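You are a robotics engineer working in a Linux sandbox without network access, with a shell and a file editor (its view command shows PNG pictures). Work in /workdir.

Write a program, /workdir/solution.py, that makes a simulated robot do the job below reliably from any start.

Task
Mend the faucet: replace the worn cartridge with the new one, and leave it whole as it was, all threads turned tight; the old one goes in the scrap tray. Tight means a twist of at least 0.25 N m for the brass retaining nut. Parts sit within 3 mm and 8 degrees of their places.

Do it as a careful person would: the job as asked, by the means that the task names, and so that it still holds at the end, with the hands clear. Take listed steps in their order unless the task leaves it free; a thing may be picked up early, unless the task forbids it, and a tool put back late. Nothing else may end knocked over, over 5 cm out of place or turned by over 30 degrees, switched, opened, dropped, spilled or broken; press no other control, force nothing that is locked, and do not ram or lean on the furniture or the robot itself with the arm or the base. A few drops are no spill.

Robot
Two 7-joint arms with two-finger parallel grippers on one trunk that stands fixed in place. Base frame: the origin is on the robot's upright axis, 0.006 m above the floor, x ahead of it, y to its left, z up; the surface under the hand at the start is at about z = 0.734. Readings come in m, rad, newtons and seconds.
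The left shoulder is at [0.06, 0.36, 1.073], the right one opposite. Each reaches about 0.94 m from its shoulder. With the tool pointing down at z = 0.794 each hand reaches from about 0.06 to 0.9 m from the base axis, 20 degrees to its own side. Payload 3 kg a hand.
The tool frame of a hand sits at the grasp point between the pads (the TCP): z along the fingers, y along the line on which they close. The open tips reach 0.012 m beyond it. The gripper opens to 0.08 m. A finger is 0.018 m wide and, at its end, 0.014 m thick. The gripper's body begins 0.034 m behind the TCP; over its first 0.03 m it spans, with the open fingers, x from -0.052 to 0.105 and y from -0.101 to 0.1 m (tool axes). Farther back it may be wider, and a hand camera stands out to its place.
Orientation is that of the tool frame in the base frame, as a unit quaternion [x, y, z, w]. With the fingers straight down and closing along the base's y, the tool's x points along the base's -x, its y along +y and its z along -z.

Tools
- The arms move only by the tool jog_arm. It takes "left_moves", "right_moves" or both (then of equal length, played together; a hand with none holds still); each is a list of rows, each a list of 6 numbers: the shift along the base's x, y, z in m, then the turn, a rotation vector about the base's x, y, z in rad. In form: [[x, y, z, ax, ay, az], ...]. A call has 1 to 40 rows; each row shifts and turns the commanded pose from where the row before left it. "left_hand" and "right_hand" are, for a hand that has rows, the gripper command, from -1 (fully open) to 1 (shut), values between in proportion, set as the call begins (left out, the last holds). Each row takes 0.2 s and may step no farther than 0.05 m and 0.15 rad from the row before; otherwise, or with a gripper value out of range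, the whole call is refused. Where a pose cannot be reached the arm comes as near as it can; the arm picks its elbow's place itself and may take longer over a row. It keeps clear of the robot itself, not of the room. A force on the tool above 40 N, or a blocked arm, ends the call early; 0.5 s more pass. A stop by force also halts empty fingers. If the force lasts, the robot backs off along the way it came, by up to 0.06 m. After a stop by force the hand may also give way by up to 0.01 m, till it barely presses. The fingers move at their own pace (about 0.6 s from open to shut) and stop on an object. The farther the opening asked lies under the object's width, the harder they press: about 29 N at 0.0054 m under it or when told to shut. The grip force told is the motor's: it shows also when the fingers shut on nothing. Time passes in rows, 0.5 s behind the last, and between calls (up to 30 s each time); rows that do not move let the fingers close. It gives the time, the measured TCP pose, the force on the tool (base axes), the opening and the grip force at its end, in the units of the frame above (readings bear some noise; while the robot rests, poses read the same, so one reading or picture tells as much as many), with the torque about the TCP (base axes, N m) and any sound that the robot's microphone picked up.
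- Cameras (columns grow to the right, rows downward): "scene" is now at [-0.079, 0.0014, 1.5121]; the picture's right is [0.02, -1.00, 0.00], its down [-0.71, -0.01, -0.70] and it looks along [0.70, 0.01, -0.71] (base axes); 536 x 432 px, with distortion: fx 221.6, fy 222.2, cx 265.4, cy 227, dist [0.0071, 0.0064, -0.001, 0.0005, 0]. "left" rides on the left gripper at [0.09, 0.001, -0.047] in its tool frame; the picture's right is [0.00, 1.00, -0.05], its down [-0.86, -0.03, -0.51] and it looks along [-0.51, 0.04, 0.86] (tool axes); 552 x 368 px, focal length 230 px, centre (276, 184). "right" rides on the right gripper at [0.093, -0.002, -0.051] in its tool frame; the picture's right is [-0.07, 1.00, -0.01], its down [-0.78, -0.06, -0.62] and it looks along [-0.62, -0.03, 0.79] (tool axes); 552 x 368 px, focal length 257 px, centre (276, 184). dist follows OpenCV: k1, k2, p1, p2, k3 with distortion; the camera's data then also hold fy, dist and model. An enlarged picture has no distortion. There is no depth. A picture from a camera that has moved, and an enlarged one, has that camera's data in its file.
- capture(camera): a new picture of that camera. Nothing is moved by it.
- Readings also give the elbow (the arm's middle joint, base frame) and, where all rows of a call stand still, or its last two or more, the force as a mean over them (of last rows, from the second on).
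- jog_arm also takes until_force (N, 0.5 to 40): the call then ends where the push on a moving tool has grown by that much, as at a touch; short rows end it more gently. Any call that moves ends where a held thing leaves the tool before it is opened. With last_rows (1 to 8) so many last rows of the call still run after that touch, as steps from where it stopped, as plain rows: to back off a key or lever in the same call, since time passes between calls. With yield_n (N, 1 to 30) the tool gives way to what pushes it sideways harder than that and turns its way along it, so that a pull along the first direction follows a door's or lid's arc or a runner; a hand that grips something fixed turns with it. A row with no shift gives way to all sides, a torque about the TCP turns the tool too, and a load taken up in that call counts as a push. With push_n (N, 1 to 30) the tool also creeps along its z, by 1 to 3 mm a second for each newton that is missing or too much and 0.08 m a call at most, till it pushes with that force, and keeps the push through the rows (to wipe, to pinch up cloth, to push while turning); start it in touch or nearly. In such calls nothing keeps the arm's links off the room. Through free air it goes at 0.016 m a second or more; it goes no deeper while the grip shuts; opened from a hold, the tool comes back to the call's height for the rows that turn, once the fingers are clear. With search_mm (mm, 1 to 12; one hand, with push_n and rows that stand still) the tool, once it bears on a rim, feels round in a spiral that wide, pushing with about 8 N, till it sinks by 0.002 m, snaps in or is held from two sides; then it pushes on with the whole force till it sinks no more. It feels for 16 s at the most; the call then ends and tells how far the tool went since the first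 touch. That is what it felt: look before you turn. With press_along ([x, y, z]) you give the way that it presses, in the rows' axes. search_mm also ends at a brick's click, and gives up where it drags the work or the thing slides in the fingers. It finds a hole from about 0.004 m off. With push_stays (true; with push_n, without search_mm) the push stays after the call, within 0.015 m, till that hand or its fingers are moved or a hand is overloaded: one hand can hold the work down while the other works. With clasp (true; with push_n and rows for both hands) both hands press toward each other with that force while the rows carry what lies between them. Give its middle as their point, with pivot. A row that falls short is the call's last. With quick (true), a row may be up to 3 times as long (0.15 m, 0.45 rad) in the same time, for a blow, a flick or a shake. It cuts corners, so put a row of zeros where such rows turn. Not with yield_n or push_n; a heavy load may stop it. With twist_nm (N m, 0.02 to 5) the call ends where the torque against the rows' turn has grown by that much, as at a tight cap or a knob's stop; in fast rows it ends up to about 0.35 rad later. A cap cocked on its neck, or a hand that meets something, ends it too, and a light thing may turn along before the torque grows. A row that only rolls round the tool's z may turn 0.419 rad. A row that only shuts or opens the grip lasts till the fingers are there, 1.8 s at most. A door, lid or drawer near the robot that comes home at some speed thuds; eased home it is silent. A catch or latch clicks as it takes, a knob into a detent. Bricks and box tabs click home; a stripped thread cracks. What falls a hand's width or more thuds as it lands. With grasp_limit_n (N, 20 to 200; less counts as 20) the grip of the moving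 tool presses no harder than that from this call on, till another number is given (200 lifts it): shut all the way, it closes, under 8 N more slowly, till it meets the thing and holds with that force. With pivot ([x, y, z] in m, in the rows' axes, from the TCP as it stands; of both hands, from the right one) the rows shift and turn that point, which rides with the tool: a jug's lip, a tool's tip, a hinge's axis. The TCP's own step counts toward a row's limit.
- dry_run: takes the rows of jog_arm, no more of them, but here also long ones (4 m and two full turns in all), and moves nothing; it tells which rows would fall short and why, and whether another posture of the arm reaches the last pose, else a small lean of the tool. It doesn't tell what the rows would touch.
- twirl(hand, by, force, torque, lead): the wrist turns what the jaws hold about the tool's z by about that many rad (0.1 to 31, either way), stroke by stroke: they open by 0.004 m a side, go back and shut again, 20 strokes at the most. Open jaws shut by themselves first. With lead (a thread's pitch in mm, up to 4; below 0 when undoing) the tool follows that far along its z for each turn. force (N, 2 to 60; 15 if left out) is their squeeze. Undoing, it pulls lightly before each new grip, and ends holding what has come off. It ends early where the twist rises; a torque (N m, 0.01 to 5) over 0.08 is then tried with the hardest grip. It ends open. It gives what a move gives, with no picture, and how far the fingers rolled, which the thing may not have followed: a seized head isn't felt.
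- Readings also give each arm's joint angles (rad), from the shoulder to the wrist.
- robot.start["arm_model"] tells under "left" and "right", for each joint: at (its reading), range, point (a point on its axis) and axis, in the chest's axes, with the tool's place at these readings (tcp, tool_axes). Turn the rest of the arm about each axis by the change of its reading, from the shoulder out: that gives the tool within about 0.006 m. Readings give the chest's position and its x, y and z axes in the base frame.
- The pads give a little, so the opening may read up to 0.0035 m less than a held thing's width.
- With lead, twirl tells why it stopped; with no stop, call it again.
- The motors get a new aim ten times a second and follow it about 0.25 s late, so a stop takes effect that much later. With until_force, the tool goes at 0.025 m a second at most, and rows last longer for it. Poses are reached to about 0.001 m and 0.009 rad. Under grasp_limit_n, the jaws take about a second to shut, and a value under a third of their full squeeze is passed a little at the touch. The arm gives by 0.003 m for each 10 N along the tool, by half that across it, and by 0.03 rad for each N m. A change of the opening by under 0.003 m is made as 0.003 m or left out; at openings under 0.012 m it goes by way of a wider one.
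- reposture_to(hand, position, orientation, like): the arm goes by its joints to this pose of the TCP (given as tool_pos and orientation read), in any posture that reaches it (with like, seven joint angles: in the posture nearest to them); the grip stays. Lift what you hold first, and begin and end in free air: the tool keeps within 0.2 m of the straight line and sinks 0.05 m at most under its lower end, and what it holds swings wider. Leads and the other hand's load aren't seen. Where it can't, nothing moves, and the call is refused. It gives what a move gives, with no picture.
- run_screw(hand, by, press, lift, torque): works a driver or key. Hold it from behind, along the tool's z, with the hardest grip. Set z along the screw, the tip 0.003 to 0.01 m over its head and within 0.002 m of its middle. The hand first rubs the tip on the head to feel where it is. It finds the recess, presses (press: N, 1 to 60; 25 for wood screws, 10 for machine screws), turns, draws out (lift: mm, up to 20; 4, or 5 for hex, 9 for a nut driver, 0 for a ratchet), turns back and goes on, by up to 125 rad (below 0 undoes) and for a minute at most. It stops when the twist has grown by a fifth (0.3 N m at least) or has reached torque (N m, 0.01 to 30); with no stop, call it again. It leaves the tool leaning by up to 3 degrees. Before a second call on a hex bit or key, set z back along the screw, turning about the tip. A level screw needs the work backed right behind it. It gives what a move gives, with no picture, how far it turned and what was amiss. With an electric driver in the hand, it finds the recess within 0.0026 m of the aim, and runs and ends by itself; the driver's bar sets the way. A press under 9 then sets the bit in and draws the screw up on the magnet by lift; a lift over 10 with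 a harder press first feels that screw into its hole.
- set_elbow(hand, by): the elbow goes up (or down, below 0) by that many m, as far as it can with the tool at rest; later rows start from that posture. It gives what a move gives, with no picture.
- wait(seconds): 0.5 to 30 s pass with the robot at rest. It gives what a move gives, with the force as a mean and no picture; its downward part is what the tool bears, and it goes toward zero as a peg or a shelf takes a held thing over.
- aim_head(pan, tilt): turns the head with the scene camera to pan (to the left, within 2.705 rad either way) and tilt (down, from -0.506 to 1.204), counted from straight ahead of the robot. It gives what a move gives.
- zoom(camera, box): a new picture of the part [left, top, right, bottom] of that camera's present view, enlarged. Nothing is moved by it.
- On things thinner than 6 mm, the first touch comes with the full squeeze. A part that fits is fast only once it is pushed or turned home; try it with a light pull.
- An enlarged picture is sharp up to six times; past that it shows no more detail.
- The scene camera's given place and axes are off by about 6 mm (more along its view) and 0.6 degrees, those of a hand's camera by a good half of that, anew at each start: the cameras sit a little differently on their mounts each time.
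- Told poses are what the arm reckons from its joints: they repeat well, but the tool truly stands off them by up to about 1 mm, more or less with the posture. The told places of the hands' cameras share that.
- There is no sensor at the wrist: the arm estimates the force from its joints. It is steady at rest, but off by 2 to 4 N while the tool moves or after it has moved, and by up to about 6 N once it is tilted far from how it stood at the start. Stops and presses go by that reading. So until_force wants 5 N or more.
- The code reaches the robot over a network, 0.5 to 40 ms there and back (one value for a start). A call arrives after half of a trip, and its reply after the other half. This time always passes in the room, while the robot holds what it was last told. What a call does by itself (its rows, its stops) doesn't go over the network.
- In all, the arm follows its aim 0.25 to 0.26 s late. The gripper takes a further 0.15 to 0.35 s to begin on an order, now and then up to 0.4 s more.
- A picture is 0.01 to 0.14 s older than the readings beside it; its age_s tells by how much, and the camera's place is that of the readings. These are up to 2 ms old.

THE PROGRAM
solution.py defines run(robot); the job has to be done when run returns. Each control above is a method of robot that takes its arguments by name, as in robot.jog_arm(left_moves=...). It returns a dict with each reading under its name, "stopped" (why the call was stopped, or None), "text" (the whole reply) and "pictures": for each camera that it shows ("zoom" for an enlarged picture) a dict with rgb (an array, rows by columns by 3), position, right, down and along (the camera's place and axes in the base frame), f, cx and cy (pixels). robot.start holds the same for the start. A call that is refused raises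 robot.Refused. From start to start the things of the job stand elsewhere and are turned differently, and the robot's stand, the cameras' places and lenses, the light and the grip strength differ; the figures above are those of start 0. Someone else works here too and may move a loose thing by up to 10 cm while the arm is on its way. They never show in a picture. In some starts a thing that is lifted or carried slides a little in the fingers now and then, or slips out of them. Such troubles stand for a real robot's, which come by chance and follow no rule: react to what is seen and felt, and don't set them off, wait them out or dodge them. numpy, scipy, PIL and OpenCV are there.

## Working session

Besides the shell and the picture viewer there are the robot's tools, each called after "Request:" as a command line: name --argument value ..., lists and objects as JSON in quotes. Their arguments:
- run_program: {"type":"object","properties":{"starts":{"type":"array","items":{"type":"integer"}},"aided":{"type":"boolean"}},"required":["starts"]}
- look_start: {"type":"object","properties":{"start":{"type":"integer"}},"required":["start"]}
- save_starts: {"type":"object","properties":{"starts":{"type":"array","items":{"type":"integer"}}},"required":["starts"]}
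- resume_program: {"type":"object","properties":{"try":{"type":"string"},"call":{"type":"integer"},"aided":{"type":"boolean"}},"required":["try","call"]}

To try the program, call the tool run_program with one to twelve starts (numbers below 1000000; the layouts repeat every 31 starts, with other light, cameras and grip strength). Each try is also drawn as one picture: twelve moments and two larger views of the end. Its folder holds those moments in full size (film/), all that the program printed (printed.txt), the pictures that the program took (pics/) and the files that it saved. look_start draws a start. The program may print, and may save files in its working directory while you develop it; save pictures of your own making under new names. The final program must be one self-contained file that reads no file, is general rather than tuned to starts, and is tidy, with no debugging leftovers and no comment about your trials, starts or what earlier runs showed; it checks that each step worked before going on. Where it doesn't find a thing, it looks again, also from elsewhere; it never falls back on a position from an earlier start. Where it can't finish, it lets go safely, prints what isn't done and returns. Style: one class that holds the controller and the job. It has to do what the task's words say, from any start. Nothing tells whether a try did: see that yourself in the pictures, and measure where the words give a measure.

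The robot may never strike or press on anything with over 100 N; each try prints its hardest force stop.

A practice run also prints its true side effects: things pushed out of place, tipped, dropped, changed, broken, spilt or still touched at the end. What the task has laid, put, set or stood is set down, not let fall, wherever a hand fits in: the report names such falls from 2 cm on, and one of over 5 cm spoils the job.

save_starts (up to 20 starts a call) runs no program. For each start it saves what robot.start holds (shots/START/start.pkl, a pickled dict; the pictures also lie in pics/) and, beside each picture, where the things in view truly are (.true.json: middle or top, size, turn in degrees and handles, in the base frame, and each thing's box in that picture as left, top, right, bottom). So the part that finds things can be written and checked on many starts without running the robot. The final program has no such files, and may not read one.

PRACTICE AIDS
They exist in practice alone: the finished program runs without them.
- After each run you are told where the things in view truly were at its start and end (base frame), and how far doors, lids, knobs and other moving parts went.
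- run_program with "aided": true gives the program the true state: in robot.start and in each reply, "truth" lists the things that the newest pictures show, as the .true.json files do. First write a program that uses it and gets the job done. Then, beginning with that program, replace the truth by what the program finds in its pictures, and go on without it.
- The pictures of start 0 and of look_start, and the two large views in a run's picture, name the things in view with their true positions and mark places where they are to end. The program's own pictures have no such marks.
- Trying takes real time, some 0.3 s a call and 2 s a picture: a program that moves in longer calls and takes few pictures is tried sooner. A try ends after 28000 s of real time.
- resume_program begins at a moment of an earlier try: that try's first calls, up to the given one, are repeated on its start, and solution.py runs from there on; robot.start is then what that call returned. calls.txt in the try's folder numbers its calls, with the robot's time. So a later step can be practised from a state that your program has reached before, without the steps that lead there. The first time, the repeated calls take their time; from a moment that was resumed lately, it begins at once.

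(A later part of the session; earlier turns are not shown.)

```bash
cd /workdir && cat src/30_motion.py src/40_find.py
```

```text
    # ------------------------------------------------------------------ the robot

    def call(self, control, **arguments):
        """Use a control; note its readings and sounds, and whether a held part is still there."""
        try:
            reply = getattr(self.robot, control)(**arguments)
        except self.robot.Refused as refusal:
            raise RuntimeError(f"{control} was refused: {refusal}") from refusal
        self.readings.update(reply)
        self.sounds += re.findall(r"\b(snap|pop|crack)", " ".join(re.findall("heard:.*", reply["text"])))
        if reply["stopped"]:
            self.strain = np.zeros(3)
        held = self.held
        if held:
            self.poses[held.name] = self.tool(held.hand) @ np.linalg.inv(held.hold)
            if self.opening(held.hand) < held.width - 0.003 or "left the tool" in (reply["stopped"] or ""):
                self.lose(held.name)
                raise RuntimeError(f"the {held.name} slipped out of the fingers")
        return reply

    def tool(self, hand):
        pose = self.frame(self.readings[f"{hand}_tool_pos"])
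        pose[:3, :3] = Rotation.from_quat(self.readings[f"{hand}_orientation"]).as_matrix()
        return pose

    def force(self, hand):
        return np.array(self.readings[f"{hand}_wrist_force"])

    def twist(self, hand):
        return self.readings[f"{hand}_torque"][2]

    def opening(self, hand):
        return self.readings[f"{hand}_grip_width"]

    def jog(self, hand, rows, **options):
        """Play rows of shifts and turns; returns why they were stopped, if they were."""
        return self.call("jog_arm", **{f"{hand}_moves": np.asarray(rows, float).tolist()}, **options)["stopped"]

    def nudge(self, hand, shift, turn=0.0, rows=1, **options):
        """Shift the tool and turn it about the vertical."""
        return self.jog(hand, [np.r_[shift, 0, 0, turn] / rows] * rows, **options)

    def rest(self):
        """Let arm and fingers come to a standstill."""
        self.call("wait", seconds=0.5)

    def set_jaws(self, hand, opening):
        self.jog(hand, np.zeros((2, 6)), **{f"{hand}_hand": float(np.clip(1 - opening / 0.04, -1, 1))})
        for _ in range(3):
            if abs(self.opening(hand) - opening) < 0.003 or (opening == 0 and self.readings[f"{hand}_finger_force"] > 12):
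                return
            self.rest()

    def fingers(self, hand):
        """The corners of each finger, with a margin."""
        corners = np.array([(x, self.opening(hand) / 2 + y, z) for x in (-0.011, 0.011)
                            for y, z in ((-0.001, 0.013), (0.015, 0.013), (-0.001, -0.036), (0.033, -0.036))])
        return [self.placed(self.tool(hand), corners * [1, side, 1]) for side in (1, -1)]

    def corners(self, name, margin=0.0):
        """The corners of each of the thing's boxes, in its own frame."""
        return np.array([list(itertools.product(*zip(low - margin, high + margin))) for low, high in self.size(name, "boxes")])

    def blinds(self, hand, wanted):
        """The fingers, and the loose parts but for the wanted one."""
        loose = [name for name in PARTS if name in self.poses and name not in self.mounted and name != wanted]
        return self.fingers(hand) + [box for name in loose for box in self.placed(self.poses[name], self.corners(name, 2 * MM))]

    def capture(self, hand, wanted=None):
        picture = self.call("capture", camera=hand)["pictures"][hand]
        self.cameras[hand] = (picture, self.tool(hand))
        return self.view_of(hand, picture, self.blinds(hand, wanted))

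    def zoom(self, hand, name, margin=0.008):
        """An enlarged view of the thing."""
        picture, tool_then = self.cameras[hand]
        view = self.view_of(hand, picture)
        point = self.placed(tool_then @ np.linalg.inv(self.tool(hand)), self.middle(name))
        radius = (self.size(name, "sight")[2] + margin) * self.pixels_per_metre(view, point)
        whole = np.array(view.clear.shape[::-1])
        half = whole * np.clip(radius / whole[1], 1 / 12, 1 / 2)
        centre = np.clip(self.project(view, point), half, whole - half)
        box = [round(edge) for edge in (*(centre - half), *(centre + half))]
        return self.view_of(hand, self.call("zoom", camera=hand, box=box)["pictures"]["zoom"], self.blinds(hand, name))

    # ------------------------------------------------------------------ reach and room

    @staticmethod
    def shoulder(hand):
        return np.array([0.06, 0.36 * SIDES[hand], 1.073])

    def posture(self, hand, tools, swivel=0.0):
        """The arm for each pose of the tool, with the elbow swivelled that far from its highest place."""
        axis = tools[:, :3, 2]
        flange = tools[:, :3, 3] - TOOL_LENGTH * axis
        forearm = self.unit(flange - self.shoulder(hand))
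        for _ in range(3):
            hinge = self.unit(np.cross(forearm, axis))
            wrist = flange - WRIST_OFFSET * np.cross(axis, hinge)
            span = np.linalg.norm(wrist - self.shoulder(hand), axis=1, keepdims=True)
            line = (wrist - self.shoulder(hand)) / span
            across = self.unit(np.cross(UP, line))
            raised = np.cross(line, across) * np.cos(swivel) + across * np.sin(swivel)
            dip = np.arccos(np.clip((span ** 2 + FOREARM ** 2 - UPPER_ARM ** 2) / (2 * span * FOREARM), -1, 1))
            forearm = line * np.cos(dip + FOREARM_CRANK) - raised * np.sin(dip + FOREARM_CRANK)
        turn = np.arctan2(-(tools[:, :3, 0] * hinge).sum(1), (tools[:, :3, 1] * hinge).sum(1))
        return SimpleNamespace(
            wrist=wrist, elbow=wrist - FOREARM * (line * np.cos(dip) - raised * np.sin(dip)), forearm=forearm,
            inward=-SIDES[hand] * hinge, span=span[:, 0], turn=self.wrapped(turn + SIDES[hand] * np.pi / 4),
            bend=(forearm * axis).sum(1), roll=(hinge * across).sum(1))

    def boxes_of(self, name):
        """The boxes that a thing fills, each as a pose and its half sizes."""
        corners = [(self.poses[name], box) for box in self.size(name, "boxes")]
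        if "slab" in self.shape(name):
            yaw, box = self.shape(name)["slab"]
            corners.append((self.poses[name] @ self.frame(yaw=yaw), np.array(box) * MM * self.scale))
        return [(pose @ self.frame((low + high) / 2), (high - low) / 2) for pose, (low, high) in corners]

    def obstacles(self, ignored=()):
        """The boxes of all things but the held and the ignored ones; the tray is a floor and four walls."""
        ignored = [*ignored, self.held and self.held.name]
        boxes = [box for name in self.poses if name not in ignored for box in self.boxes_of(name)]
        if self.tray:
            pose, half = self.tray
            for side in np.array([(1, 0, 0), (-1, 0, 0), (0, 1, 0), (0, -1, 0), (0, 0, -1)]):
                thin = np.where(side, TRAY_FLOOR / 2, half)
                boxes.append((pose @ self.frame(side * (half - thin)), thin))
        return boxes + ([] if "clutter" in ignored else self.clutter)

    @staticmethod
    def distance(points, boxes, flat=False):
        """From each point to the nearest of the boxes; if flat, as seen from above."""
        nearest = np.full(points.shape[:-1], 1.0)
        for pose, half in boxes:
            beyond = np.abs((points - pose[:3, 3]) * [1, 1, not flat] @ pose[:3, :3]) - half
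            nearest = np.minimum(nearest, np.sqrt(np.square(np.maximum(beyond, 0)).sum(-1)))
        return nearest

    def room(self, hand, tools, opening, ignored=(), swivel=25 * DEG):
        """For each pose of the tool, the least gap between arm, hand or held part and the things round them."""
        spheres = [[(0, side * (opening / 2 + 0.007), 0.002, 0.011), (0, side * (opening / 2 + 0.016), -0.02, 0.015)]
                   for side in (1, -1)] + [HAND_SPHERES]
        if self.held and self.held.name not in ignored:
            corners = [corner for low, high in self.size(self.held.name, "boxes")
                       for corner in itertools.product(*zip(low, (low + high) / 2, high))]
            spheres.append(np.c_[self.placed(np.linalg.inv(self.held.hold), corners), np.zeros(len(corners))])
        spheres = np.vstack(spheres)
        centres = [(tools[:, :3, :3] @ spheres[:, :3].T).transpose(0, 2, 1) + tools[:, None, :3, 3]]
        radii = list(spheres[:, 3])
        for arm in (self.posture(hand, tools, side * swivel) for side in (1, -1)):
            for back, aside, radius in ((0, 0, 0.06), (0, 0.07, 0.06), (0.07, 0.085, 0.045), (0.14, 0.07, 0.05),
                                        (0.21, 0.03, 0.065), (0.29, 0, 0.07)):
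                centres.append((arm.wrist - back * arm.forearm + aside * arm.inward)[:, None])
                radii.append(radius)
            centres.append(arm.elbow[:, None])
            radii.append(0.08)
        centres = np.concatenate(centres, 1)
        over_table = 0.01 + 6 * (centres[..., 2] - 1.05 * np.array(radii) - self.table)
        gaps = self.distance(centres, self.obstacles(ignored)) - radii
        gaps[:, :4] += 0.006  # the fingers may come that much nearer
        return np.minimum(gaps, over_table).min(1)

    def effort(self, hand, tools, opening, ignored=()):
        """How awkward each pose of the tool is; infinite if it is out of reach or too near to something."""
        arm = self.posture(hand, tools)
        able = ((arm.span < LONGEST_SPAN) & (arm.span > 0.25) & (np.abs(arm.turn) < WIDEST_TURN)
                & (arm.bend < 0.96) & (arm.bend > -0.75) & (arm.roll > 0.2) & (-tools[:, 2, 2] > np.cos(WIDEST_TILT)))
        room = np.zeros(len(tools))
        if able.any():
            room[able] = self.room(hand, tools[able], opening, ignored)
        effort = (np.maximum(0.035 - room, 0) / 0.015) ** 2 + (np.maximum(arm.span - 0.685, 0) / 0.02) ** 2
        return np.where(room > max(8 - 1.5 * self.failures, 0) * MM, effort + 0.2 * (arm.turn / 2) ** 4, np.inf)

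    # ------------------------------------------------------------------ moving

    def between(self, hand, start, goal, step):
        """Poses along the straight way to the goal; the tool turns the way round that the wrist allows."""
        swings, yaws = [], []
        for pose in (start, goal):
            swings.append(self.unit(np.cross(-UP, pose[:3, 2])) * self.tilt(pose @ DOWN))
            yaws.append(self.heading(Rotation.from_rotvec(-swings[-1]).apply(-pose[:3, 0])))
        ends = np.array([start, goal])
        expected = np.diff(self.posture(hand, ends).turn + self.heading(ends[:, :3, 3] - self.shoulder(hand)))[0]
        turn = expected + self.wrapped(yaws[1] - yaws[0] - expected)
        shift, swing = goal[:3, 3] - start[:3, 3], swings[1] - swings[0]
        count = int(max(np.linalg.norm(shift) / step, (abs(turn) + np.linalg.norm(swing)) / 0.145)) + 1
        shares = np.linspace(0, 1, count + 1)[:, None]
        poses = np.tile(np.eye(4), (count + 1, 1, 1))
        poses[:, :3, :3] = (Rotation.from_rotvec(swings[0] + shares * swing)
                            * Rotation.from_rotvec((yaws[0] + shares * turn) * UP)).as_matrix()
        poses[:, :3, 3] = start[:3, 3] + shares * shift
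        return poses @ DOWN

    def glide(self, hand, goal, step=0.03, **options):
        """Go straight to the goal."""
        poses = self.between(hand, self.tool(hand), goal, step)
        turns = Rotation.from_matrix(poses[1:, :3, :3] @ poses[:-1, :3, :3].transpose(0, 2, 1)).as_rotvec()
        rows = np.c_[np.diff(poses[:, :3, 3], axis=0), turns]
        for first in range(0, len(rows), 40):
            stopped = self.jog(hand, rows[first:first + 40], **options)
            if stopped:
                raise RuntimeError(f"the {hand} hand was stopped: {stopped}")
        if not self.near(self.tool(hand), goal, 0.008, 4 * DEG):
            raise RuntimeError(f"the {hand} hand fell short of its goal")

    @staticmethod
    def near(one, other, distance, angle):
        turn = Rotation.from_matrix(one[:3, :3] @ other[:3, :3].T).magnitude()
        return np.linalg.norm(one[:3, 3] - other[:3, 3]) < distance and turn < angle

    def settle(self, hand, goal):
        """Take out what a move has left of the way to the goal."""
        for gain in (0.9, 0.6, 0.6, 0.5, 0.5):
            tool = self.tool(hand)
            error = np.r_[goal[:3, 3] - tool[:3, 3], Rotation.from_matrix(goal[:3, :3] @ tool[:3, :3].T).as_rotvec()]
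            if np.hypot(*error[:2]) < 0.4 * MM and abs(error[2]) < MM and np.linalg.norm(error[3:]) < 0.6 * DEG:
                return
            self.jog(hand, [gain * error])

    def lower(self, hand, goal):
        """Go down to the goal gently, and stop if something is in the way."""
        self.glide(hand, self.shifted(goal, 1.5 * MM * UP), 0.005, until_force=11)
        self.settle(hand, goal)

    def push(self, hand, force, depth):
        """Creep straight down until the tool bears with the force or a part snaps; False if not within the depth."""
        start = self.tool(hand)[:3, 3]
        self.sounds = []
        for _ in range(70):
            here, felt = self.tool(hand)[:3, 3], self.force(hand)
            bears = felt[2] > force + (-2 if -self.strain[2] * STIFFNESS > force else 4)
            if bears or "snap" in self.sounds:
                return True
            if start[2] - here[2] > depth:
                break
            step = 0.6 * (start - here) + 0.1 * MM * (felt - np.clip(felt, -3.5, 3.5))
            step[2] = -(1.2 if -self.strain[2] > MM and felt[2] > force - 9 else 2.4) * MM
            if not self.nudge(hand, step):
                self.strain += here + step - self.tool(hand)[:3, 3]
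        return False

    def relax(self, hand):
        """End a push."""
        strain, self.strain = self.strain, np.zeros(3)
        if np.linalg.norm(strain) > MM:
            self.nudge(hand, -0.9 * strain)

    def over(self, hand, tool, height):
        return self.within_reach(hand, self.shifted(tool, height * UP), LONGEST_SPAN + 0.002)

    def rise(self, hand, by):
        self.glide(hand, self.over(hand, self.tool(hand), by), 0.01)

    def within_reach(self, hand, tool, span):
        """The pose, drawn toward the shoulder if the arm would span more than that."""
        excess = max(self.posture(hand, tool[None]).span[0] - span, 0)
        return self.shifted(tool, 1.15 * excess * self.unit((self.shoulder(hand) - tool[:3, 3]) * [1, 1, 0]))

    def routes(self, hand, start, goal):
        """Ways to the goal, each as its corners: the straight one, then ever higher ones."""
        yield [goal]
        lowest = max(start[2, 3], goal[2, 3])
        across = (goal[:3, 3] - start[:3, 3]) * [1, 1, 0]
        for height in np.arange(lowest, max(lowest + 0.1, self.table + 0.45), 0.04):
            for early, late in ((0.4, 0.4), (0, 0.4), (0.4, 0), (0, 0)):
                corners = [self.shifted(start, early * across + (height - start[2, 3]) * UP),
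                           self.shifted(goal, -late * across + (height - goal[2, 3]) * UP)]
< truncated lines 270-356 >
...(red, cv2.MORPH_CLOSE, np.ones((9, 9), np.uint8))
        trays = [box for box in self.patches(red, 0.038)
                 if 0.058 < box[1][:2].max() < 0.09 and 0.044 < box[1][:2].min() < 0.072]
        if trays:
            self.tray = min(trays, key=lambda box: self.off_axis(box[0]))
        return bool(trays)

    def find_new_cartridge(self, views):
        """The new cartridge is the thing beside the faucet that most views show bluest; returns whether there is one."""
        colours, shown = self.from_above(views, 0.022)
        ranked = np.sort([cv2.dilate(layer, None, iterations=3) for layer in colours[..., 2] * shown] * shown, 0)[::-1]
        blue = cv2.GaussianBlur(np.take_along_axis(ranked, np.maximum(shown.sum(0) // 2, 1)[None], 0)[0], (0, 0), 1.5)
        points = self.grid_at(TRAY_FLOOR)
        blue *= np.linalg.norm(points - self.poses["faucet"][:3, 3], axis=2) < 0.45
        blue *= self.distance(points, self.obstacles(["new cartridge", "clutter"]), flat=True) > 0
        if blue.max() > 0.4:
            self.poses["new cartridge"] = self.frame(points.reshape(-1, 3)[blue.argmax()])
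        return blue.max() > 0.4

    def map_table(self, views):
        """Where the table is bare, and which other things lie on it."""
        colours, shown = self.from_above(views, 0.0)
        covered = self.agreed(np.linalg.norm(colours / [0.5, 0.1, 0.14], axis=-1) > 1, shown, 0.85)
        covered = cv2.morphologyEx(covered, cv2.MORPH_OPEN, np.ones((4, 4), np.uint8))
        self.bare = CELL * cv2.distanceTransform(np.uint8((covered == 0) & (shown.sum(0) >= 2)), cv2.DIST_L2, 5)
        known = self.obstacles(["clutter"])
        self.clutter = [(pose, half) for pose, half in self.patches(covered, 0.075)
                        if 0.015 < half[:2].max() < 0.055 and self.distance(pose[:3, 3], known, flat=True) > 0.05]

    def fit_standing(self, views, name, pose, yaws):
        """The pose of a large thing that stands near that pose, turned from it by about one of the yaws; or None."""
        guesses = [pose @ self.frame(yaw=yaw * DEG) for yaw in yaws]
        height = 0.018 if name == "faucet" and not self.calibrated else 0.0
        pose, match = self.fit(views, self.model_of(name), guesses, (0.03, 0.03, height), 0.006,
                               (0.02, 0.02, height, 0, 0, 0.2), tolerance=2.5)
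        return pose if match > GOOD_MATCH else None

    def find_standing(self, views, name, centre, spread, back=0.0):
        """The pose of a large thing that stands, turned any way, about that far back from the centre; or None."""
        guesses = [self.frame((*centre, self.table), yaw * DEG) @ self.frame((0, back, 0)) for yaw in range(0, 360, 4)]
        height = 0.015 if name == "faucet" and not self.calibrated else 0.0
        rough, _ = self.fit(views, self.model_of(name), guesses, (*spread, 0), 0.012, (0.02, 0.02, height, 0, 0, 0.2),
                            tries=12, tolerance=2.5)
        return self.fit_standing(views, name, rough, (-4, -2, 0, 2, 4, 180))

    def set_faucet(self, pose):
        """Note the faucet's pose; the parts on it go along."""
        self.poses["faucet"] = self.poses["body"] = pose
        for name in self.mounted:
            self.poses[name] = self.seat(name)

    def seat(self, name):
        return self.poses["faucet"] @ self.frame(self.size(name, "seat") * UP)

    def off_axis(self, pose):
        return np.linalg.norm(pose[..., :2, 3] - self.poses["faucet"][:2, 3], axis=-1)

    def read_table(self, views):
        """Find what stands round the faucet; returns whether all of it was found.  The leaflet faces the faucet."""
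        leaflet = self.find_standing(views, "leaflet", self.poses["faucet"][:2, 3], (0.18, 0.18), back=0.3)
        if leaflet is not None:
            self.poses["leaflet"] = leaflet
        found = [leaflet is not None, self.find_tray(views),
                 "worn cartridge" not in self.mounted or self.find_new_cartridge(views)]
        self.map_table(views)
        return all(found)

    def survey(self):
        """Look over the whole table from above, from more places if something is missed."""
        views = []
        for places in ([(0.62, 0.33), (0.52, 0.08)], [(0.42, 0.3), (0.64, 0.12)], [(0.55, 0.45), (0.56, 0.2)]):
            for hand, (x, y) in itertools.product(SIDES, places):
                self.travel(hand, self.frame((x, y * SIDES[hand], TABLE_GUESS + 0.45), 0, 11 * DEG) @ DOWN)
                views.append(self.capture(hand, "new cartridge"))
            faucet = self.find_standing(views, "faucet", (0.67, 0), (0.24, 0.34))
            if faucet is not None:
                self.table = faucet[2, 3]
                self.set_faucet(faucet)
                if self.read_table(views[-4:]) or (len(views) > 4 and self.read_table(views)):
                    return views
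        raise RuntimeError("faucet, leaflet, scrap tray and new cartridge were not all found")

    # ------------------------------------------------------------------ how the cameras sit

    def calibrate(self):
        """Look at the faucet from all sides with both hands; that gives the cameras' mounts, scale and table."""
        views = []
        for hand in sorted(SIDES, key=lambda hand: hand == self.nearest_hand(self.middle("body"))):
            for turn, sway, offset in CALIBRATION_VIEWS:
                self.travel(hand, self.viewpoint(hand, self.middle("body"), offset, turn, sway))
                views.append(self.zoom(hand, "body", 0.018))
        for spread in (0.021, 0.006):
            misses = self.adjust(self.sightings(views, spread))
            for view in views:
                self.correct(view, self.mounts[view.hand])
        if any(sum(miss < 1.2 * MM for miss in misses[hand]) < 5 for hand in SIDES):
            self.mounts = {hand: np.zeros(6) for hand in SIDES}
            raise RuntimeError("the views of the faucet do not agree")
        self.calibrated = True

    def sightings(self, views, spread):
        """Each view that shows the faucet's head, with the head's place in the camera's axes."""
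        guesses = [self.poses["body"] @ self.frame(yaw=yaw * DEG) for yaw in (-4, 0, 4)]
        found = []
        for view in views:
            pose, match = self.fit([view], self.model_of("body"), guesses, [spread] * 3, 0.003,
                                   (0.01, 0.01, 0.01, 0, 0, 0.1), tolerance=1.0)
            if match > GOOD_MATCH:
                found.append((view, view.axes @ (self.middle("body", pose) - view.eye)))
        return found

    def adjust(self, sightings):
        """Set mounts, scale and the faucet's place so that the sightings agree; returns each hand's misses."""
        first = self.middle("body")

        def misses(unknowns):
            for view, seen in sightings:
                mount = unknowns[4:10] if view.hand == "left" else unknowns[10:16]
                self.correct(view, mount)
                place = view.axes @ (first + unknowns[:3] + SIDES[view.hand] * unknowns[16:] - view.eye)
                miss, ray = place - seen * (1 + unknowns[3]), self.unit(seen)
                yield miss - 0.85 * (miss @ ray) * ray

        def residuals(unknowns):
            return np.concatenate([unknowns / doubts] + [miss / (0.2 * MM) for miss in misses(unknowns)])

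        doubts = np.r_[[0.02] * 3, 0.06, [0.0035, 0.0035, 0.006, 0.007, 0.007, 0.007] * 2, [0.5 * MM] * 3]
        unknowns = least_squares(residuals, np.zeros(19), loss="soft_l1", f_scale=2.0, x_scale=doubts).x
        sizes = [np.linalg.norm(miss) for miss in misses(unknowns)]
        self.mounts = {"left": unknowns[4:10], "right": unknowns[10:16]}
        self.scale *= 1 + unknowns[3]
        self.set_faucet(self.shifted(self.poses["faucet"], first + unknowns[:3] - self.middle("body")))
        self.table = self.poses["faucet"][2, 3]
        return {hand: [size for size, (view, _) in zip(sizes, sightings) if view.hand == hand] for hand in SIDES}

    # ------------------------------------------------------------------ close looks

    def nearest_hand(self, point):
        return min(SIDES, key=lambda hand: np.linalg.norm(point - self.shoulder(hand)))

    def close_up(self, hand, name):
        """Stop at two places close over the thing, at other ones after each failure."""
        load = self.held.hold[2, 3] if self.held else 0.0
        turn = (0.0, 0.9, -0.9)[self.failures % 3]
        return self.from_both_sides(hand, self.middle(name), 0.03, 0.085 + load, turn)

    def far_off(self, hand, point, height):
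        """Stop at two places that have the point in the middle of the picture."""
        turn = SIDES[hand] * (0.8, -0.6, 1.8)[self.failures % 3]
        return self.from_both_sides(hand, point, 0.07 - 0.45 * height, height, turn)

    def rests(self, name, pitches=None):
        """The ways in which the part can lie on a level surface, with its middle over the origin."""
        poses = []
        for pitch in pitches or self.shape(name)["pitches"]:
            period = 360 if name == "lever" or pitch % 180 else 360 / self.shape(name).get("corners", 360)
            for yaw in np.arange(0, period, 7.5):
                pose = self.frame(yaw=yaw * DEG, pitch=pitch * DEG)
                foot = [*self.middle(name, pose)[:2], self.placed(pose, self.corners(name))[..., 2].min()]
                poses.append(self.shifted(pose, -np.array(foot)))
        return poses

    def lose(self, name):
        self.held = None
        self.lost.setdefault(name, self.middle(name))
        del self.poses[name]

    def measure(self, hand, name):
        """Measure a part where it should be: at rest on something level or, if that fits much better, askew.

        Returns whether it is there.
        """
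        views = [self.zoom(hand, name, 0.012) for _ in self.close_up(hand, name)]
        model, expected = self.model_of(name), self.poses[name]
        guesses = [self.shifted(rest, self.middle(name) - self.middle(name, rest)) for rest in self.rests(name)
                   if rest[:3, 2] @ expected[:3, 2] > 0.9 and (name != "lever" or rest[:3, 0] @ expected[:3, 0] > 0.9)]
        pose, match = self.fit(views, model, guesses or [expected], (0.021, 0.021, 0.009), 0.003,
                               (0.01, 0.01, 0.01, 0, 0, 0.2), tries=6)
        guesses = [pose] + [pose @ self.frame(yaw=turn, pitch=pitch * DEG) @ self.frame(yaw=-turn)
                            for turn in TURNS[::2] for pitch in (10, 22)]
        askew, better = self.fit(views, model, guesses, [0.009] * 3, 0.003, (0.01, 0.01, 0.01, 0.2, 0.2, 0.2))
        if max(match, better - 0.07) < GOOD_MATCH:
            return False
        self.poses[name] = askew if better - 0.07 > match else pose
        self.lost.pop(name, None)
        return True

    def locate(self, hand, name):
        if not self.measure(hand, name):
            if name in self.mounted:
                self.locate_faucet(hand)
            else:
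                self.lose(name)
            raise RuntimeError(f"the {name} is not where it should be")

    def search(self, name):
        """Look for a lost part on faucet, slab, table and trays: round where it was last, then all over."""
        last, model, slack = self.lost[name], self.model_of(name), (0.01, 0.01, 0.004, 0, 0, 0.2)
        slab = self.shape("faucet")["slab"][1][1][2] * MM * self.scale
        seated = [self.seat(name) @ self.frame(0.024 * UP, yaw, pitch * DEG)
                  for yaw in np.arange(0, 360, 10) * DEG for pitch in (0, 14, 28)]
        for centre, spread in ((last[:2], 0.13), (last[:2], 0.3), ((0.66, 0.3), 0.33), ((0.66, -0.3), 0.33)):
            point = np.array([*centre, self.table])
            hand, away = self.nearest_hand(point), self.off_axis(self.frame(point))
            views = [self.capture(hand, name) for _ in self.far_off(hand, point, 0.11 + 0.7 * spread)]
            levels = [TRAY_FLOOR / 2, slab] if away < spread + 0.1 else [TRAY_FLOOR / 2]
            lying = [self.shifted(rest, point + level * UP) for rest in self.rests(name) for level in levels]
            fits = [self.fit(views, model, lying, (spread, spread, 0), 0.003 + spread / 43, slack, tries=24)]
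            if away < spread:
                fits.append(self.fit(views, model, seated, (0.008, 0.008, 0.024), 0.004, slack, tries=8))
            for self.poses[name], match in sorted(fits, key=lambda entry: -entry[1]):
                if match > 0.6 * GOOD_MATCH and self.measure(self.nearest_hand(self.middle(name)), name):
                    return
            self.lose(name)
        raise RuntimeError(f"the {name} was not found")

    def locate_faucet(self, hand):
        """Measure the faucet anew: its turn by the slab, its axis by its head."""
        wide, close = zip(*[(self.capture(hand), self.zoom(hand, "body")) for _ in self.close_up(hand, "body")])
        rough = self.fit_standing(wide, "faucet", self.poses["faucet"], range(-15, 16, 5))
        if rough is not None:
            guesses = [rough @ self.frame(yaw=yaw * DEG) for yaw in (-15, -7.5, 0, 7.5)]
            head, match = self.fit(close, self.model_of("body"), guesses, (0.006, 0.006, 0.002), 0.002,
                                   (0.005, 0.005, 0.003, 0, 0, 0.2))
            if match > GOOD_MATCH:
                self.set_faucet(self.frame((*head[:2, 3], (head[2, 3] + self.table) / 2), self.heading(rough[:3, 0])))
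                return
        moved = self.find_standing(wide, "faucet", self.poses["faucet"][:2, 3], (0.13, 0.13))
        if moved is None:
            self.survey()
        else:
            self.set_faucet(moved)
        raise RuntimeError("the faucet is not where it should be")

    def locate_tray(self, hand):
        """Measure the scrap tray anew, looking past what the hand holds."""
        if not self.find_tray([self.capture(hand, None if self.held else "worn cartridge")
                               for _ in self.from_both_sides(hand, self.tray[0][:3, 3], 0.02, 0.2, aside=0.12)]):
            self.survey()

    def check_hold(self):
        """See how the part sits in the jaws: whether it has slid down or, if that fits much better, swung."""
        held = self.held
        views = [self.zoom(held.hand, held.name)]
        model, tool = self.model_of(held.name), self.tool(held.hand)
        axes = self.frame(yaw=self.heading(tool[:3, 1]) - np.pi / 2)[:3, :3]
        spin = 0.1 * (held.name == "lever")
        pose, match = self.fit(views, model, [self.poses[held.name]], (0, 0, 0.012), 0.002,
                               (0, 0.001, 0.005, 0, 0, spin), axes)
        guesses = [tool @ self.frame(pitch=pitch * DEG) @ np.linalg.inv(held.hold) for pitch in range(-36, 37, 6)]
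        swung, better = self.fit(views, model, guesses, (0.008, 0, 0.012), 0.002,
                                 (0.005, 0.001, 0.005, 0, 0.2, spin), axes, tries=8)
        if max(match, better - 0.05) > 0.7 * GOOD_MATCH:
            held.hold = np.linalg.inv(swung if better - 0.05 > match else pose) @ tool
```

```bash
cd /workdir && cat src/50_handle.py src/60_job.py
```

```text
    # ------------------------------------------------------------------ choosing grasps

    def hold_for(self, name, grip=0, turn=0.0, lean=0.0):
        """The tool's pose in the part's frame."""
        x, z, addition, _ = self.size(name, "grips")[grip]
        return self.frame((x, 0, z + addition / self.scale), turn, lean) @ DOWN

    def grip_of(self, name, hold):
        """The number of the grip that the hold is nearest to."""
        return min((0, 1), key=lambda grip: np.linalg.norm((self.hold_for(name, grip) - hold)[:3, 3]))

    def width_at(self, name, tool):
        return self.size(name, "grips")[self.grip_of(name, np.linalg.inv(self.poses[name]) @ tool), 3]

    def reach_costs(self, hand, name, poses, holds):
        """Costs and poses of the tool, for each pose of the part, each hold, and each turn that its shape leaves free."""
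        step = 360 if name == "lever" else 30 if abs(poses[0][2, 2]) > 0.5 else 15
        turns = np.array([self.frame(yaw=turn * DEG) for turn in range(0, 360, step)])
        tools = np.array(poses)[:, None, None] @ turns @ np.array(holds)[:, None]
        touched = [name] + (self.mounted + ["body"] if self.off_axis(poses[0]) < 0.02 else [])
        width = self.size(name, "grips")[self.grip_of(name, holds[0]), 3]
        effort = self.effort(hand, tools.reshape(-1, 4, 4), width + JAW_PLAY, touched)
        return effort.reshape(tools.shape[:3]) + 30 * tools[..., 2, 1] ** 2 + 8 * self.tilt(tools @ DOWN) ** 4, tools

    def holds(self, name, grip):
        """The holds at that grip that leave the part clear of the palm, each with a cost for being askew."""
        turns = [(0, 30, 150, 180, 210, 330), (0, 180)][grip] if name == "lever" else [0]
        for turn, lean in itertools.product(np.array(turns) * DEG, LEANS):
            hold = self.hold_for(name, grip, turn, lean)
            if self.placed(np.linalg.inv(hold), self.corners(name))[..., 2].min() > -PALM:
                yield hold, 0.5 * np.sin(turn / 2) + 20 * np.sin(turn) ** 2 + 12 * lean ** 2

    def grasp_costs(self, hand, name, poses, goals, grip=0):
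        """As reach_costs, over all holds and with the cost of going on to a goal, directly or by way of the table."""
        holds, askew = zip(*self.holds(name, grip))
        onward = np.minimum(self.reach_costs(hand, name, goals, holds)[0].min((0, 2)), 9)
        costs, tools = self.reach_costs(hand, name, poses, holds)
        return costs + (onward + askew)[:, None], tools

    @staticmethod
    def cheapest(costs, choices):
        if not np.isfinite(costs.min(initial=np.inf)):
            raise RuntimeError("the hand has no room or no reach there")
        return choices[np.unravel_index(costs.argmin(), costs.shape)]

    def spots(self, name, pitch):
        """Poses in which the part would rest on bare table, with costs for being cramped, far off or near the edge."""
        points = self.grid_at(0.0)[::7, ::7]
        gap = np.minimum(self.bare[::7, ::7], self.distance(points, self.obstacles(), flat=True))
        gap -= self.size(name, "sight")[2]
        away = np.linalg.norm(points - self.poses["faucet"][:3, 3], axis=2)
        costs = 5 * away + (np.maximum(0.045 - gap, 0) / 0.02) ** 2 + 30 * np.maximum(0.49 - points[..., 0], 0)
        free = (gap > 0.012) & (away < 0.52)
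        if not free.any():
            raise RuntimeError("there is no bare table near the faucet")
        rests = self.rests(name, [pitch])[::8]
        poses = [self.shifted(rest, point) for point in points[free] for rest in rests]
        return np.repeat(costs[free], len(rests)), np.array(poses)

    def scrap_places(self):
        """Poses in which a cartridge would stand in the scrap tray, the middle one first, or lie in it."""
        pose, half = self.tray
        floor = self.frame((*pose[:2, 3], self.table + TRAY_FLOOR), self.heading(pose[:3, 0]))
        standing = [self.frame((half - 0.038) * (x, y, 0)) for x, y in itertools.product((0, 1, -1), repeat=2)]
        return floor @ np.array(standing + self.rests("cartridge", [90])[::4])

    # ------------------------------------------------------------------ taking and setting down

    def approach(self, hand, name, tool):
        self.travel(hand, self.over(hand, tool, HOVER))
        self.set_jaws(hand, self.width_at(name, tool) + JAW_PLAY)
        self.lower(hand, tool)

    def grip(self, hand, name):
        self.set_jaws(hand, 0)
        if abs(self.opening(hand) - self.width_at(name, self.tool(hand))) > 0.003:
            raise RuntimeError(f"the fingers did not close on the {name}")

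    def clear_of_faucet(self, pose):
        """How far a part has to rise from that pose to be clear of the faucet's head."""
        top = max(self.poses[name][2, 3] + self.size(name, "boxes")[..., 2].max() for name in self.mounted + ["body"])
        return top - pose[2, 3] + 0.025

    def lift(self, hand, name):
        self.held = SimpleNamespace(name=name, hand=hand, width=self.opening(hand),
                                    hold=np.linalg.inv(self.poses[name]) @ self.tool(hand))
        if name in self.mounted:
            self.mounted.remove(name)
        self.rise(hand, self.clear_of_faucet(self.poses[name]) if self.off_axis(self.poses[name]) < 0.02 else 0.04)

    def take(self, name, goals):
        """Take the part from wherever it is, with the hand and the hold that suit the goals best."""
        if name in self.lost:
            self.search(name)
        if name == "nut" and name in self.mounted:
            return self.unscrew()
        ways = list(itertools.product((0, 1), SIDES))
        grip, hand = ways[np.argmin([self.grasp_costs(hand, name, [self.poses[name]], goals, grip)[0].min()
                                     + 200 * grip + 0.3 * (hand != self.working) for grip, hand in ways])]
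        self.locate(hand, name)
        self.approach(hand, name, self.cheapest(*self.grasp_costs(hand, name, [self.poses[name]], goals, grip)))
        self.grip(hand, name)
        return self.lift(hand, name)

    def fetch(self, name, goals):
        """Get the part into a hold that reaches a goal; if need be, it is set down and taken anew."""
        for _ in range(4):
            if not self.held:
                self.take(name, goals)
            hand, hold = self.held.hand, self.held.hold
            suits = self.grip_of(name, hold) == 0 or self.off_axis(goals[0]) > 0.02
            if suits and np.isfinite(self.reach_costs(hand, name, goals, [hold])[0].min()):
                return
            self.set_aside(goals)
        raise RuntimeError(f"no hand can bring the {name} to its place")

    def carry_over(self, goals, height):
        """Bring the held part that high over the first goal or an easier one; returns the tool's pose for the goal."""
        held = self.held
        costs, tools = self.reach_costs(held.hand, held.name, goals, [held.hold])
        costs[1:] += 0.7
        tool = self.cheapest(costs, tools)
        goal = tool @ np.linalg.inv(held.hold)
        self.travel(held.hand, self.over(held.hand, tool, height))
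        if self.tilt(goal) < 45 * DEG:
            self.check_hold()
        costs, tools = self.reach_costs(held.hand, held.name, [goal], [held.hold])
        tool = self.cheapest(costs[..., :1], tools)
        self.glide(held.hand, self.over(held.hand, tool, height), 0.01)
        return tool

    def let_go(self, hand, name):
        self.relax(hand)
        self.held = None
        self.set_jaws(hand, self.opening(hand) + JAW_PLAY)

    def set_down(self, goals, height):
        hand, name = self.held.hand, self.held.name
        self.lower(hand, self.shifted(self.carry_over(goals, height), 0.004 * UP))
        if not self.push(hand, LIGHT, 0.014):
            raise RuntimeError(f"the {name} found nothing to stand on")
        self.let_go(hand, name)
        self.rise(hand, 0.05)

    def set_aside(self, goals):
        """Set the held part down, as upright as the hold allows, where it is easy to bring on to the goals."""
        held = self.held
        for pitch in self.shape(held.name)["pitches"]:
            costs, spots = self.spots(held.name, pitch)
            costs += self.reach_costs(held.hand, held.name, spots, [held.hold])[0].min((1, 2))
            if np.isfinite(costs.min()):
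                break
        best = np.argsort(costs)[:80]
        later = np.min([self.grasp_costs(hand, held.name, spots[best], goals)[0] for hand in SIDES], (0, 2, 3))
        self.set_down([self.cheapest(costs[best] + np.minimum(later, 99), spots[best])], 0.035)

    # ------------------------------------------------------------------ the nut

    def strokes(self, hand, way):
        """Grip the nut by its flats again and again; each time, tell how far the wrist can turn it that way."""
        for count in range(10):
            nut = self.poses["nut"] = self.frame(self.poses["nut"][:3, 3], self.heading(self.poses["nut"][:3, 0]))
            costs, tools = (part[0, 0] for part in self.reach_costs(hand, "nut", [nut], [self.hold_for("nut")]))
            order = np.argsort(way * self.posture(hand, tools).turn)
            runs = [list(run) for able, run in itertools.groupby(order, lambda index: costs[index] < 9) if able]
            run = max(runs, key=len, default=[])[:10]
            if len(run) < 3:
                raise RuntimeError("the hand has no room to turn the nut")
            if count:
                self.glide(hand, tools[run[0]])
                self.rest()
                self.settle(hand, tools[run[0]])
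            else:
                self.approach(hand, "nut", tools[run[0]])
            self.grip(hand, "nut")
            yield (len(run) - 1) * 30 * DEG
            self.let_go(hand, "nut")

    def turn_nut(self, hand, angle, step, **options):
        """Turn the gripped nut, following its thread; returns how far it went."""
        before = self.tool(hand)
        self.nudge(hand, PITCH * angle / (2 * np.pi) * UP, angle, int(abs(angle) / step) + 1, **options)
        after = self.tool(hand)
        turned = angle / 2 + self.wrapped(self.heading(after[:3, 0]) - self.heading(before[:3, 0]) - angle / 2)
        self.poses["nut"] = self.poses["nut"] @ self.frame((after[2, 3] - before[2, 3]) * UP, turned)
        return turned

    def unscrew(self):
        """Undo the nut and lift it off.  Pressing down keeps the faucet from turning while the nut is tight."""
        hand = self.nearest_hand(self.middle("nut"))
        self.locate(hand, "nut")
        for count, stroke in enumerate(self.strokes(hand, 1)):
            if count == 0:
                self.push(hand, STEADYING, 0.002)
                stroke -= self.turn_nut(hand, 15 * DEG, 2.5 * DEG)
                self.relax(hand)
            self.turn_nut(hand, stroke, 8 * DEG)
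            height = self.tool(hand)[2, 3]
            self.nudge(hand, 0.004 * UP, rows=2)
            risen = self.tool(hand)[2, 3] - height
            if risen > 0.0028:
                self.poses["nut"] = self.shifted(self.poses["nut"], risen * UP)
                return self.lift(hand, "nut")
            self.nudge(hand, -0.004 * UP)
        raise RuntimeError("the nut did not come off its thread")

    def tighten(self):
        """Screw the nut down until it is tight.  Pressing down keeps the faucet from turning along."""
        hand = self.nearest_hand(self.middle("nut"))
        if hand != self.working or self.failures:
            self.locate(hand, "nut")
        for stroke in self.strokes(hand, -1):
            for _ in range(8):
                self.push(hand, STEADYING, 0.004)
                stroke += self.turn_nut(hand, -min(stroke, 140 * DEG), 4 * DEG, twist_nm=0.35)
                if self.readings["stopped"] or self.twist(hand) > 0.35:
                    if self.draw_tight(hand) > TIGHT:
                        return self.rise(hand, HOVER)
                    self.grip(hand, "nut")
                elif stroke < 3 * DEG:
                    break
        raise RuntimeError("the nut did not get tight")

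    def draw_tight(self, hand):
        """Turn on by single degrees and let go; returns the twist that the nut took, as its drop on letting go."""
        self.push(hand, STEADYING, 0.002)
        twists = [0.0]
        while len(twists) < 10 and min(twists[-2:]) < TIGHT + 0.1:
            self.turn_nut(hand, -DEG, 2 * DEG)
            twists.append(self.twist(hand))
        self.let_go(hand, "nut")
        return twists[-1] - self.twist(hand)

    # ------------------------------------------------------------------ putting parts on

    def height_over_seat(self, name):
        return self.poses[name][2, 3] - self.seat(name)[2, 3]

    def put_on(self):
        """Bring the held part down onto the faucet and, but for the nut, press it home."""
        hand, name = self.held.hand, self.held.name
        self.locate_faucet(hand)
        entry, resists = self.size(name, "entry"), self.size(name, "resists")
        tool = self.carry_over([self.seat(name)], self.clear_of_faucet(self.seat(name)))
        self.lower(hand, self.shifted(tool, (entry + 0.003) * UP))
        self.push(hand, LIGHT, entry + 0.006)
        if self.height_over_seat(name) > resists + 0.002:
            self.relax(hand)
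            self.jog(hand, np.zeros((3, 6)), push_n=8, search_mm=4, press_along=[0, 0, -1])
            self.push(hand, LIGHT, entry)
        if self.height_over_seat(name) > resists + 0.004:
            raise RuntimeError(f"the {name} does not go onto the faucet")
        if name != "nut" and "snap" not in self.sounds:
            self.push(hand, FIRM, self.height_over_seat(name) + 0.004)
        self.let_go(hand, name)
        self.rise(hand, HOVER)
        if "tips" in self.shape(name) and "snap" not in self.sounds:
            self.press_home(hand, name)

    def press_home(self, hand, name):
        """Press on the top of a part with the fingertips."""
        opening, top = self.size(name, "tips")
        holds = [self.frame((top + 0.012) * UP, turn) @ DOWN for turn in TURNS]
        tool = self.cheapest(*self.reach_costs(hand, name, [self.seat(name)], holds))
        self.travel(hand, self.over(hand, tool, 0.05))
        self.set_jaws(hand, opening)
        self.lower(hand, self.shifted(tool, 0.008 * UP))
        self.push(hand, FIRM, 0.012)
        self.relax(hand)
        self.rise(hand, 0.05)

    def check_seated(self, name, play=0.002):
        self.locate(self.working, name)
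        pose, seat = self.poses[name], self.seat(name)
        turn = self.wrapped(self.heading(pose[:3, 0]) - self.heading(seat[:3, 0])) * (name == "lever")
        if self.height_over_seat(name) > play or self.off_axis(pose) > 0.004 or max(self.tilt(pose), abs(turn)) > 5 * DEG:
            raise RuntimeError(f"the {name} does not sit in its place")

    # ------------------------------------------------------------------ the job

    def prepare(self):
        views = self.survey()
        self.calibrate()
        for view in views:
            self.correct(view, self.mounts[view.hand])
        self.read_table(views)

    def take_off(self, name):
        if not self.held:
            self.take(name, [self.seat(name)])
        self.set_aside([self.seat(name)])

    def in_tray(self, name):
        pose, half = self.tray
        return np.all(np.abs(self.placed(np.linalg.inv(pose), self.middle(name))) < half + (-0.012, -0.012, 0.03))

    def scrap(self, name):
        """Set the part down in the scrap tray."""
        if self.held or name in self.lost or not self.in_tray(name):
            self.fetch(name, self.scrap_places())
            self.locate_tray(self.held.hand)
            self.set_down(self.scrap_places(), 0.06)
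        self.locate(self.working, name)
        self.locate_tray(self.working)
        if not self.in_tray(name):
            raise RuntimeError(f"the {name} is not in the scrap tray")

    def install(self, name):
        if name not in self.mounted:
            self.fetch(name, [self.seat(name)])
            self.put_on()
            self.check_seated(name, 0.008 if name == "nut" else 0.002)
            self.mounted.append(name)
        if name == "nut":
            self.tighten()
            self.check_seated(name)

    def withdraw(self):
        if self.held:
            self.set_aside([self.seat(self.held.name)])
        if self.working:
            self.park(self.working)

    def recover(self):
        """Free the working hand and lift it clear."""
        hand = self.working
        if hand and self.tool(hand)[2, 3] < self.table + 0.23:
            self.relax(hand)
            if not self.held and self.opening(hand) > 0.003:
                self.set_jaws(hand, min(self.opening(hand) + 0.016, 0.08))
            self.rise(hand, HOVER)

    def attempt(self, step):
        """Do a step, again and again if it fails; returns whether it got done."""
        for self.failures in range(ATTEMPTS):
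            try:
                if self.failures:
                    self.recover()
                step()
                return True
            except RuntimeError as trouble:
                print(f"Trouble: {trouble}.")
        return False

    def run(self):
        steps = [("find the things", self.prepare)]
        steps += [(f"take off the {name}", partial(self.take_off, name)) for name in ("lever", "dome", "nut")]
        steps += [("scrap the worn cartridge", partial(self.scrap, "worn cartridge"))]
        steps += [(f"fit the {name}", partial(self.install, name)) for name in ("new cartridge", "nut", "dome", "lever")]
        while steps and self.attempt(steps[0][1]):
            steps.pop(0)
        if steps:
            self.attempt(self.recover)
        self.attempt(self.withdraw)
        print(f"Not done: {', '.join(title for title, _ in steps)}." if steps else "The faucet is mended.")


def run(robot):
    FaucetRepair(robot).run()
```

```bash
cd /workdir && sed -n 265,320p src/30_motion.py; sed -n 1,45p src/40_find.py
```

```text
        across = (goal[:3, 3] - start[:3, 3]) * [1, 1, 0]
        for height in np.arange(lowest, max(lowest + 0.1, self.table + 0.45), 0.04):
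            for early, late in ((0.4, 0.4), (0, 0.4), (0.4, 0), (0, 0)):
                corners = [self.shifted(start, early * across + (height - start[2, 3]) * UP),
                           self.shifted(goal, -late * across + (height - goal[2, 3]) * UP)]
                yield [self.within_reach(hand, corner, LONGEST_SPAN - 0.004)
                       for corner, end in zip(corners, (start, goal)) if corner[2, 3] > end[2, 3] + 0.002] + [goal]

    def travel(self, hand, goal):
        """Take the lowest way to the goal that keeps clear of everything; the other hand makes room first."""
        if self.working not in (None, hand):
            self.park(self.working)
        self.working = hand
        start = self.tool(hand)
        needed = min(0.025, *self.room(hand, np.array([start, goal]), self.opening(hand), swivel=35 * DEG)) - 0.004
        for corners in self.routes(hand, start, goal):
            poses = np.vstack([self.between(hand, *leg, 0.012) for leg in itertools.pairwise([start] + corners)])
            gone = np.linalg.norm(poses[:, :3, 3] - start[:3, 3], axis=1)
            room = self.room(hand, poses, self.opening(hand), swivel=35 * DEG)
            if np.all(room >= np.maximum(needed, np.minimum(needed + 0.2 * gone, 0.004))):
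                for corner in corners:
                    self.glide(hand, corner, 0.025 if self.held else 0.04)
                    self.raise_elbow(hand)
                self.rest()
                return
        raise RuntimeError(f"there is no free way for the {hand} hand")

    def raise_elbow(self, hand):
        """Bring the elbow back up if it has swung aside."""
        arm, elbow = self.posture(hand, self.tool(hand)[None]), np.array(self.readings[f"{hand}_elbow"])
        line = self.unit(arm.wrist[0] - self.shoulder(hand))
        now, best = (self.unit(np.cross(line, point - self.shoulder(hand))) for point in (elbow, arm.elbow[0]))
        if now @ best < np.cos(22 * DEG) and arm.elbow[0, 2] - elbow[2] > 0.008:
            self.call("set_elbow", hand=hand, by=float(arm.elbow[0, 2] - elbow[2]))

    def park(self, hand):
        self.travel(hand, self.frame((0.45, 0.52 * SIDES[hand], self.table + 0.42)) @ DOWN)
        self.working = None

    def viewpoint(self, hand, point, offset, turn, sway=0.0):
        """A pose that has the point at the offset in the tool's axes, leaning or standing back only if it must."""
        outward = self.heading(point - self.shoulder(hand))
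        choices = np.array(list(itertools.product(np.arange(0, 61, 10) * DEG, (0, 0.03, 0.06, 0.1, 0.16, 0.24))))
        wrist = self.frame(yaw=turn - SIDES[hand] * np.pi / 4) @ DOWN
        tools = np.array([self.frame(point, outward, -lean, sway) @ wrist @ self.frame(-np.array(offset) - back * UP)
                          for lean, back in choices])
        return self.cheapest(self.effort(hand, tools, self.opening(hand)) + choices @ [3, 15], tools)

    def from_both_sides(self, hand, point, x, z, turn=0.0, aside=0.065):
        """Stop in turn at two places that have the point at x and z of the tool's axes, once to either side."""
        for y in (aside, -aside):
            self.travel(hand, self.viewpoint(hand, point, (x, y, z), turn))
            yield

    # ------------------------------------------------------------------ the table from above

    def grid_at(self, height):
        return np.dstack([GRID, np.full(GRID.shape[:2], self.table + height)])

    def from_above(self, views, height):
        """For each view, its colours less the table's on the grid at that height, and which cells it shows."""
        plain = (np.abs(GRID - [0.64, 0]) < [0.28, 0.5]).all(2)
        if self.bare is not None:
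            plain = (self.bare > 0.02) & (np.abs(GRID - [0.68, 0]) < [0.32, 0.55]).all(2)
        maps, shown = [], []
        for view in views:
            pixels = np.clip(self.project(view, self.grid_at(height)), -10, 5000)
            colours = cv2.medianBlur(self.sample(self.colours(view), pixels), 3)
            shown.append(view.clear[self.cells(view, pixels)] > 0)
            maps.append(colours - np.median(colours[shown[-1] & plain], 0) if (shown[-1] & plain).any() else 0 * colours)
        return np.array(maps), np.array(shown)

    @staticmethod
    def agreed(marks, shown, share):
        """The cells that are marked in that share of the views that show them, and in two at least."""
        return ((marks & shown).sum(0) >= np.maximum(share * shown.sum(0), 2)).astype(np.uint8)

    def patches(self, mask, height):
        """A box on the table round each patch of the grid."""
        boxes = []
        for contour in cv2.findContours(mask, cv2.RETR_LIST, cv2.CHAIN_APPROX_SIMPLE)[0]:
            if cv2.contourArea(contour, oriented=True) < 0:
                centre, sides, angle = cv2.minAreaRect(contour)
                pose = self.frame((*(GRID[0, 0] + CELL * np.array(centre)), self.table + height / 2), angle * DEG)
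                boxes.append((pose, np.array([*(CELL * (np.array(sides) + 1)), height]) / 2))
        return boxes

    def find_tray(self, views):
        """The scrap tray is the red thing of a tray's size."""
        colours, shown = self.from_above(views, 0.034)
        red = self.agreed(colours[..., 1] > 0.2, shown, 0.65)
        red = cv2.morphologyEx(red, cv2.MORPH_CLOSE, np.ones((9, 9), np.uint8))
        trays = [box for box in self.patches(red, 0.038)
                 if 0.058 < box[1][:2].max() < 0.09 and 0.044 < box[1][:2].min() < 0.072]
        if trays:
            self.tray = min(trays, key=lambda box: self.off_axis(box[0]))
        return bool(trays)
```

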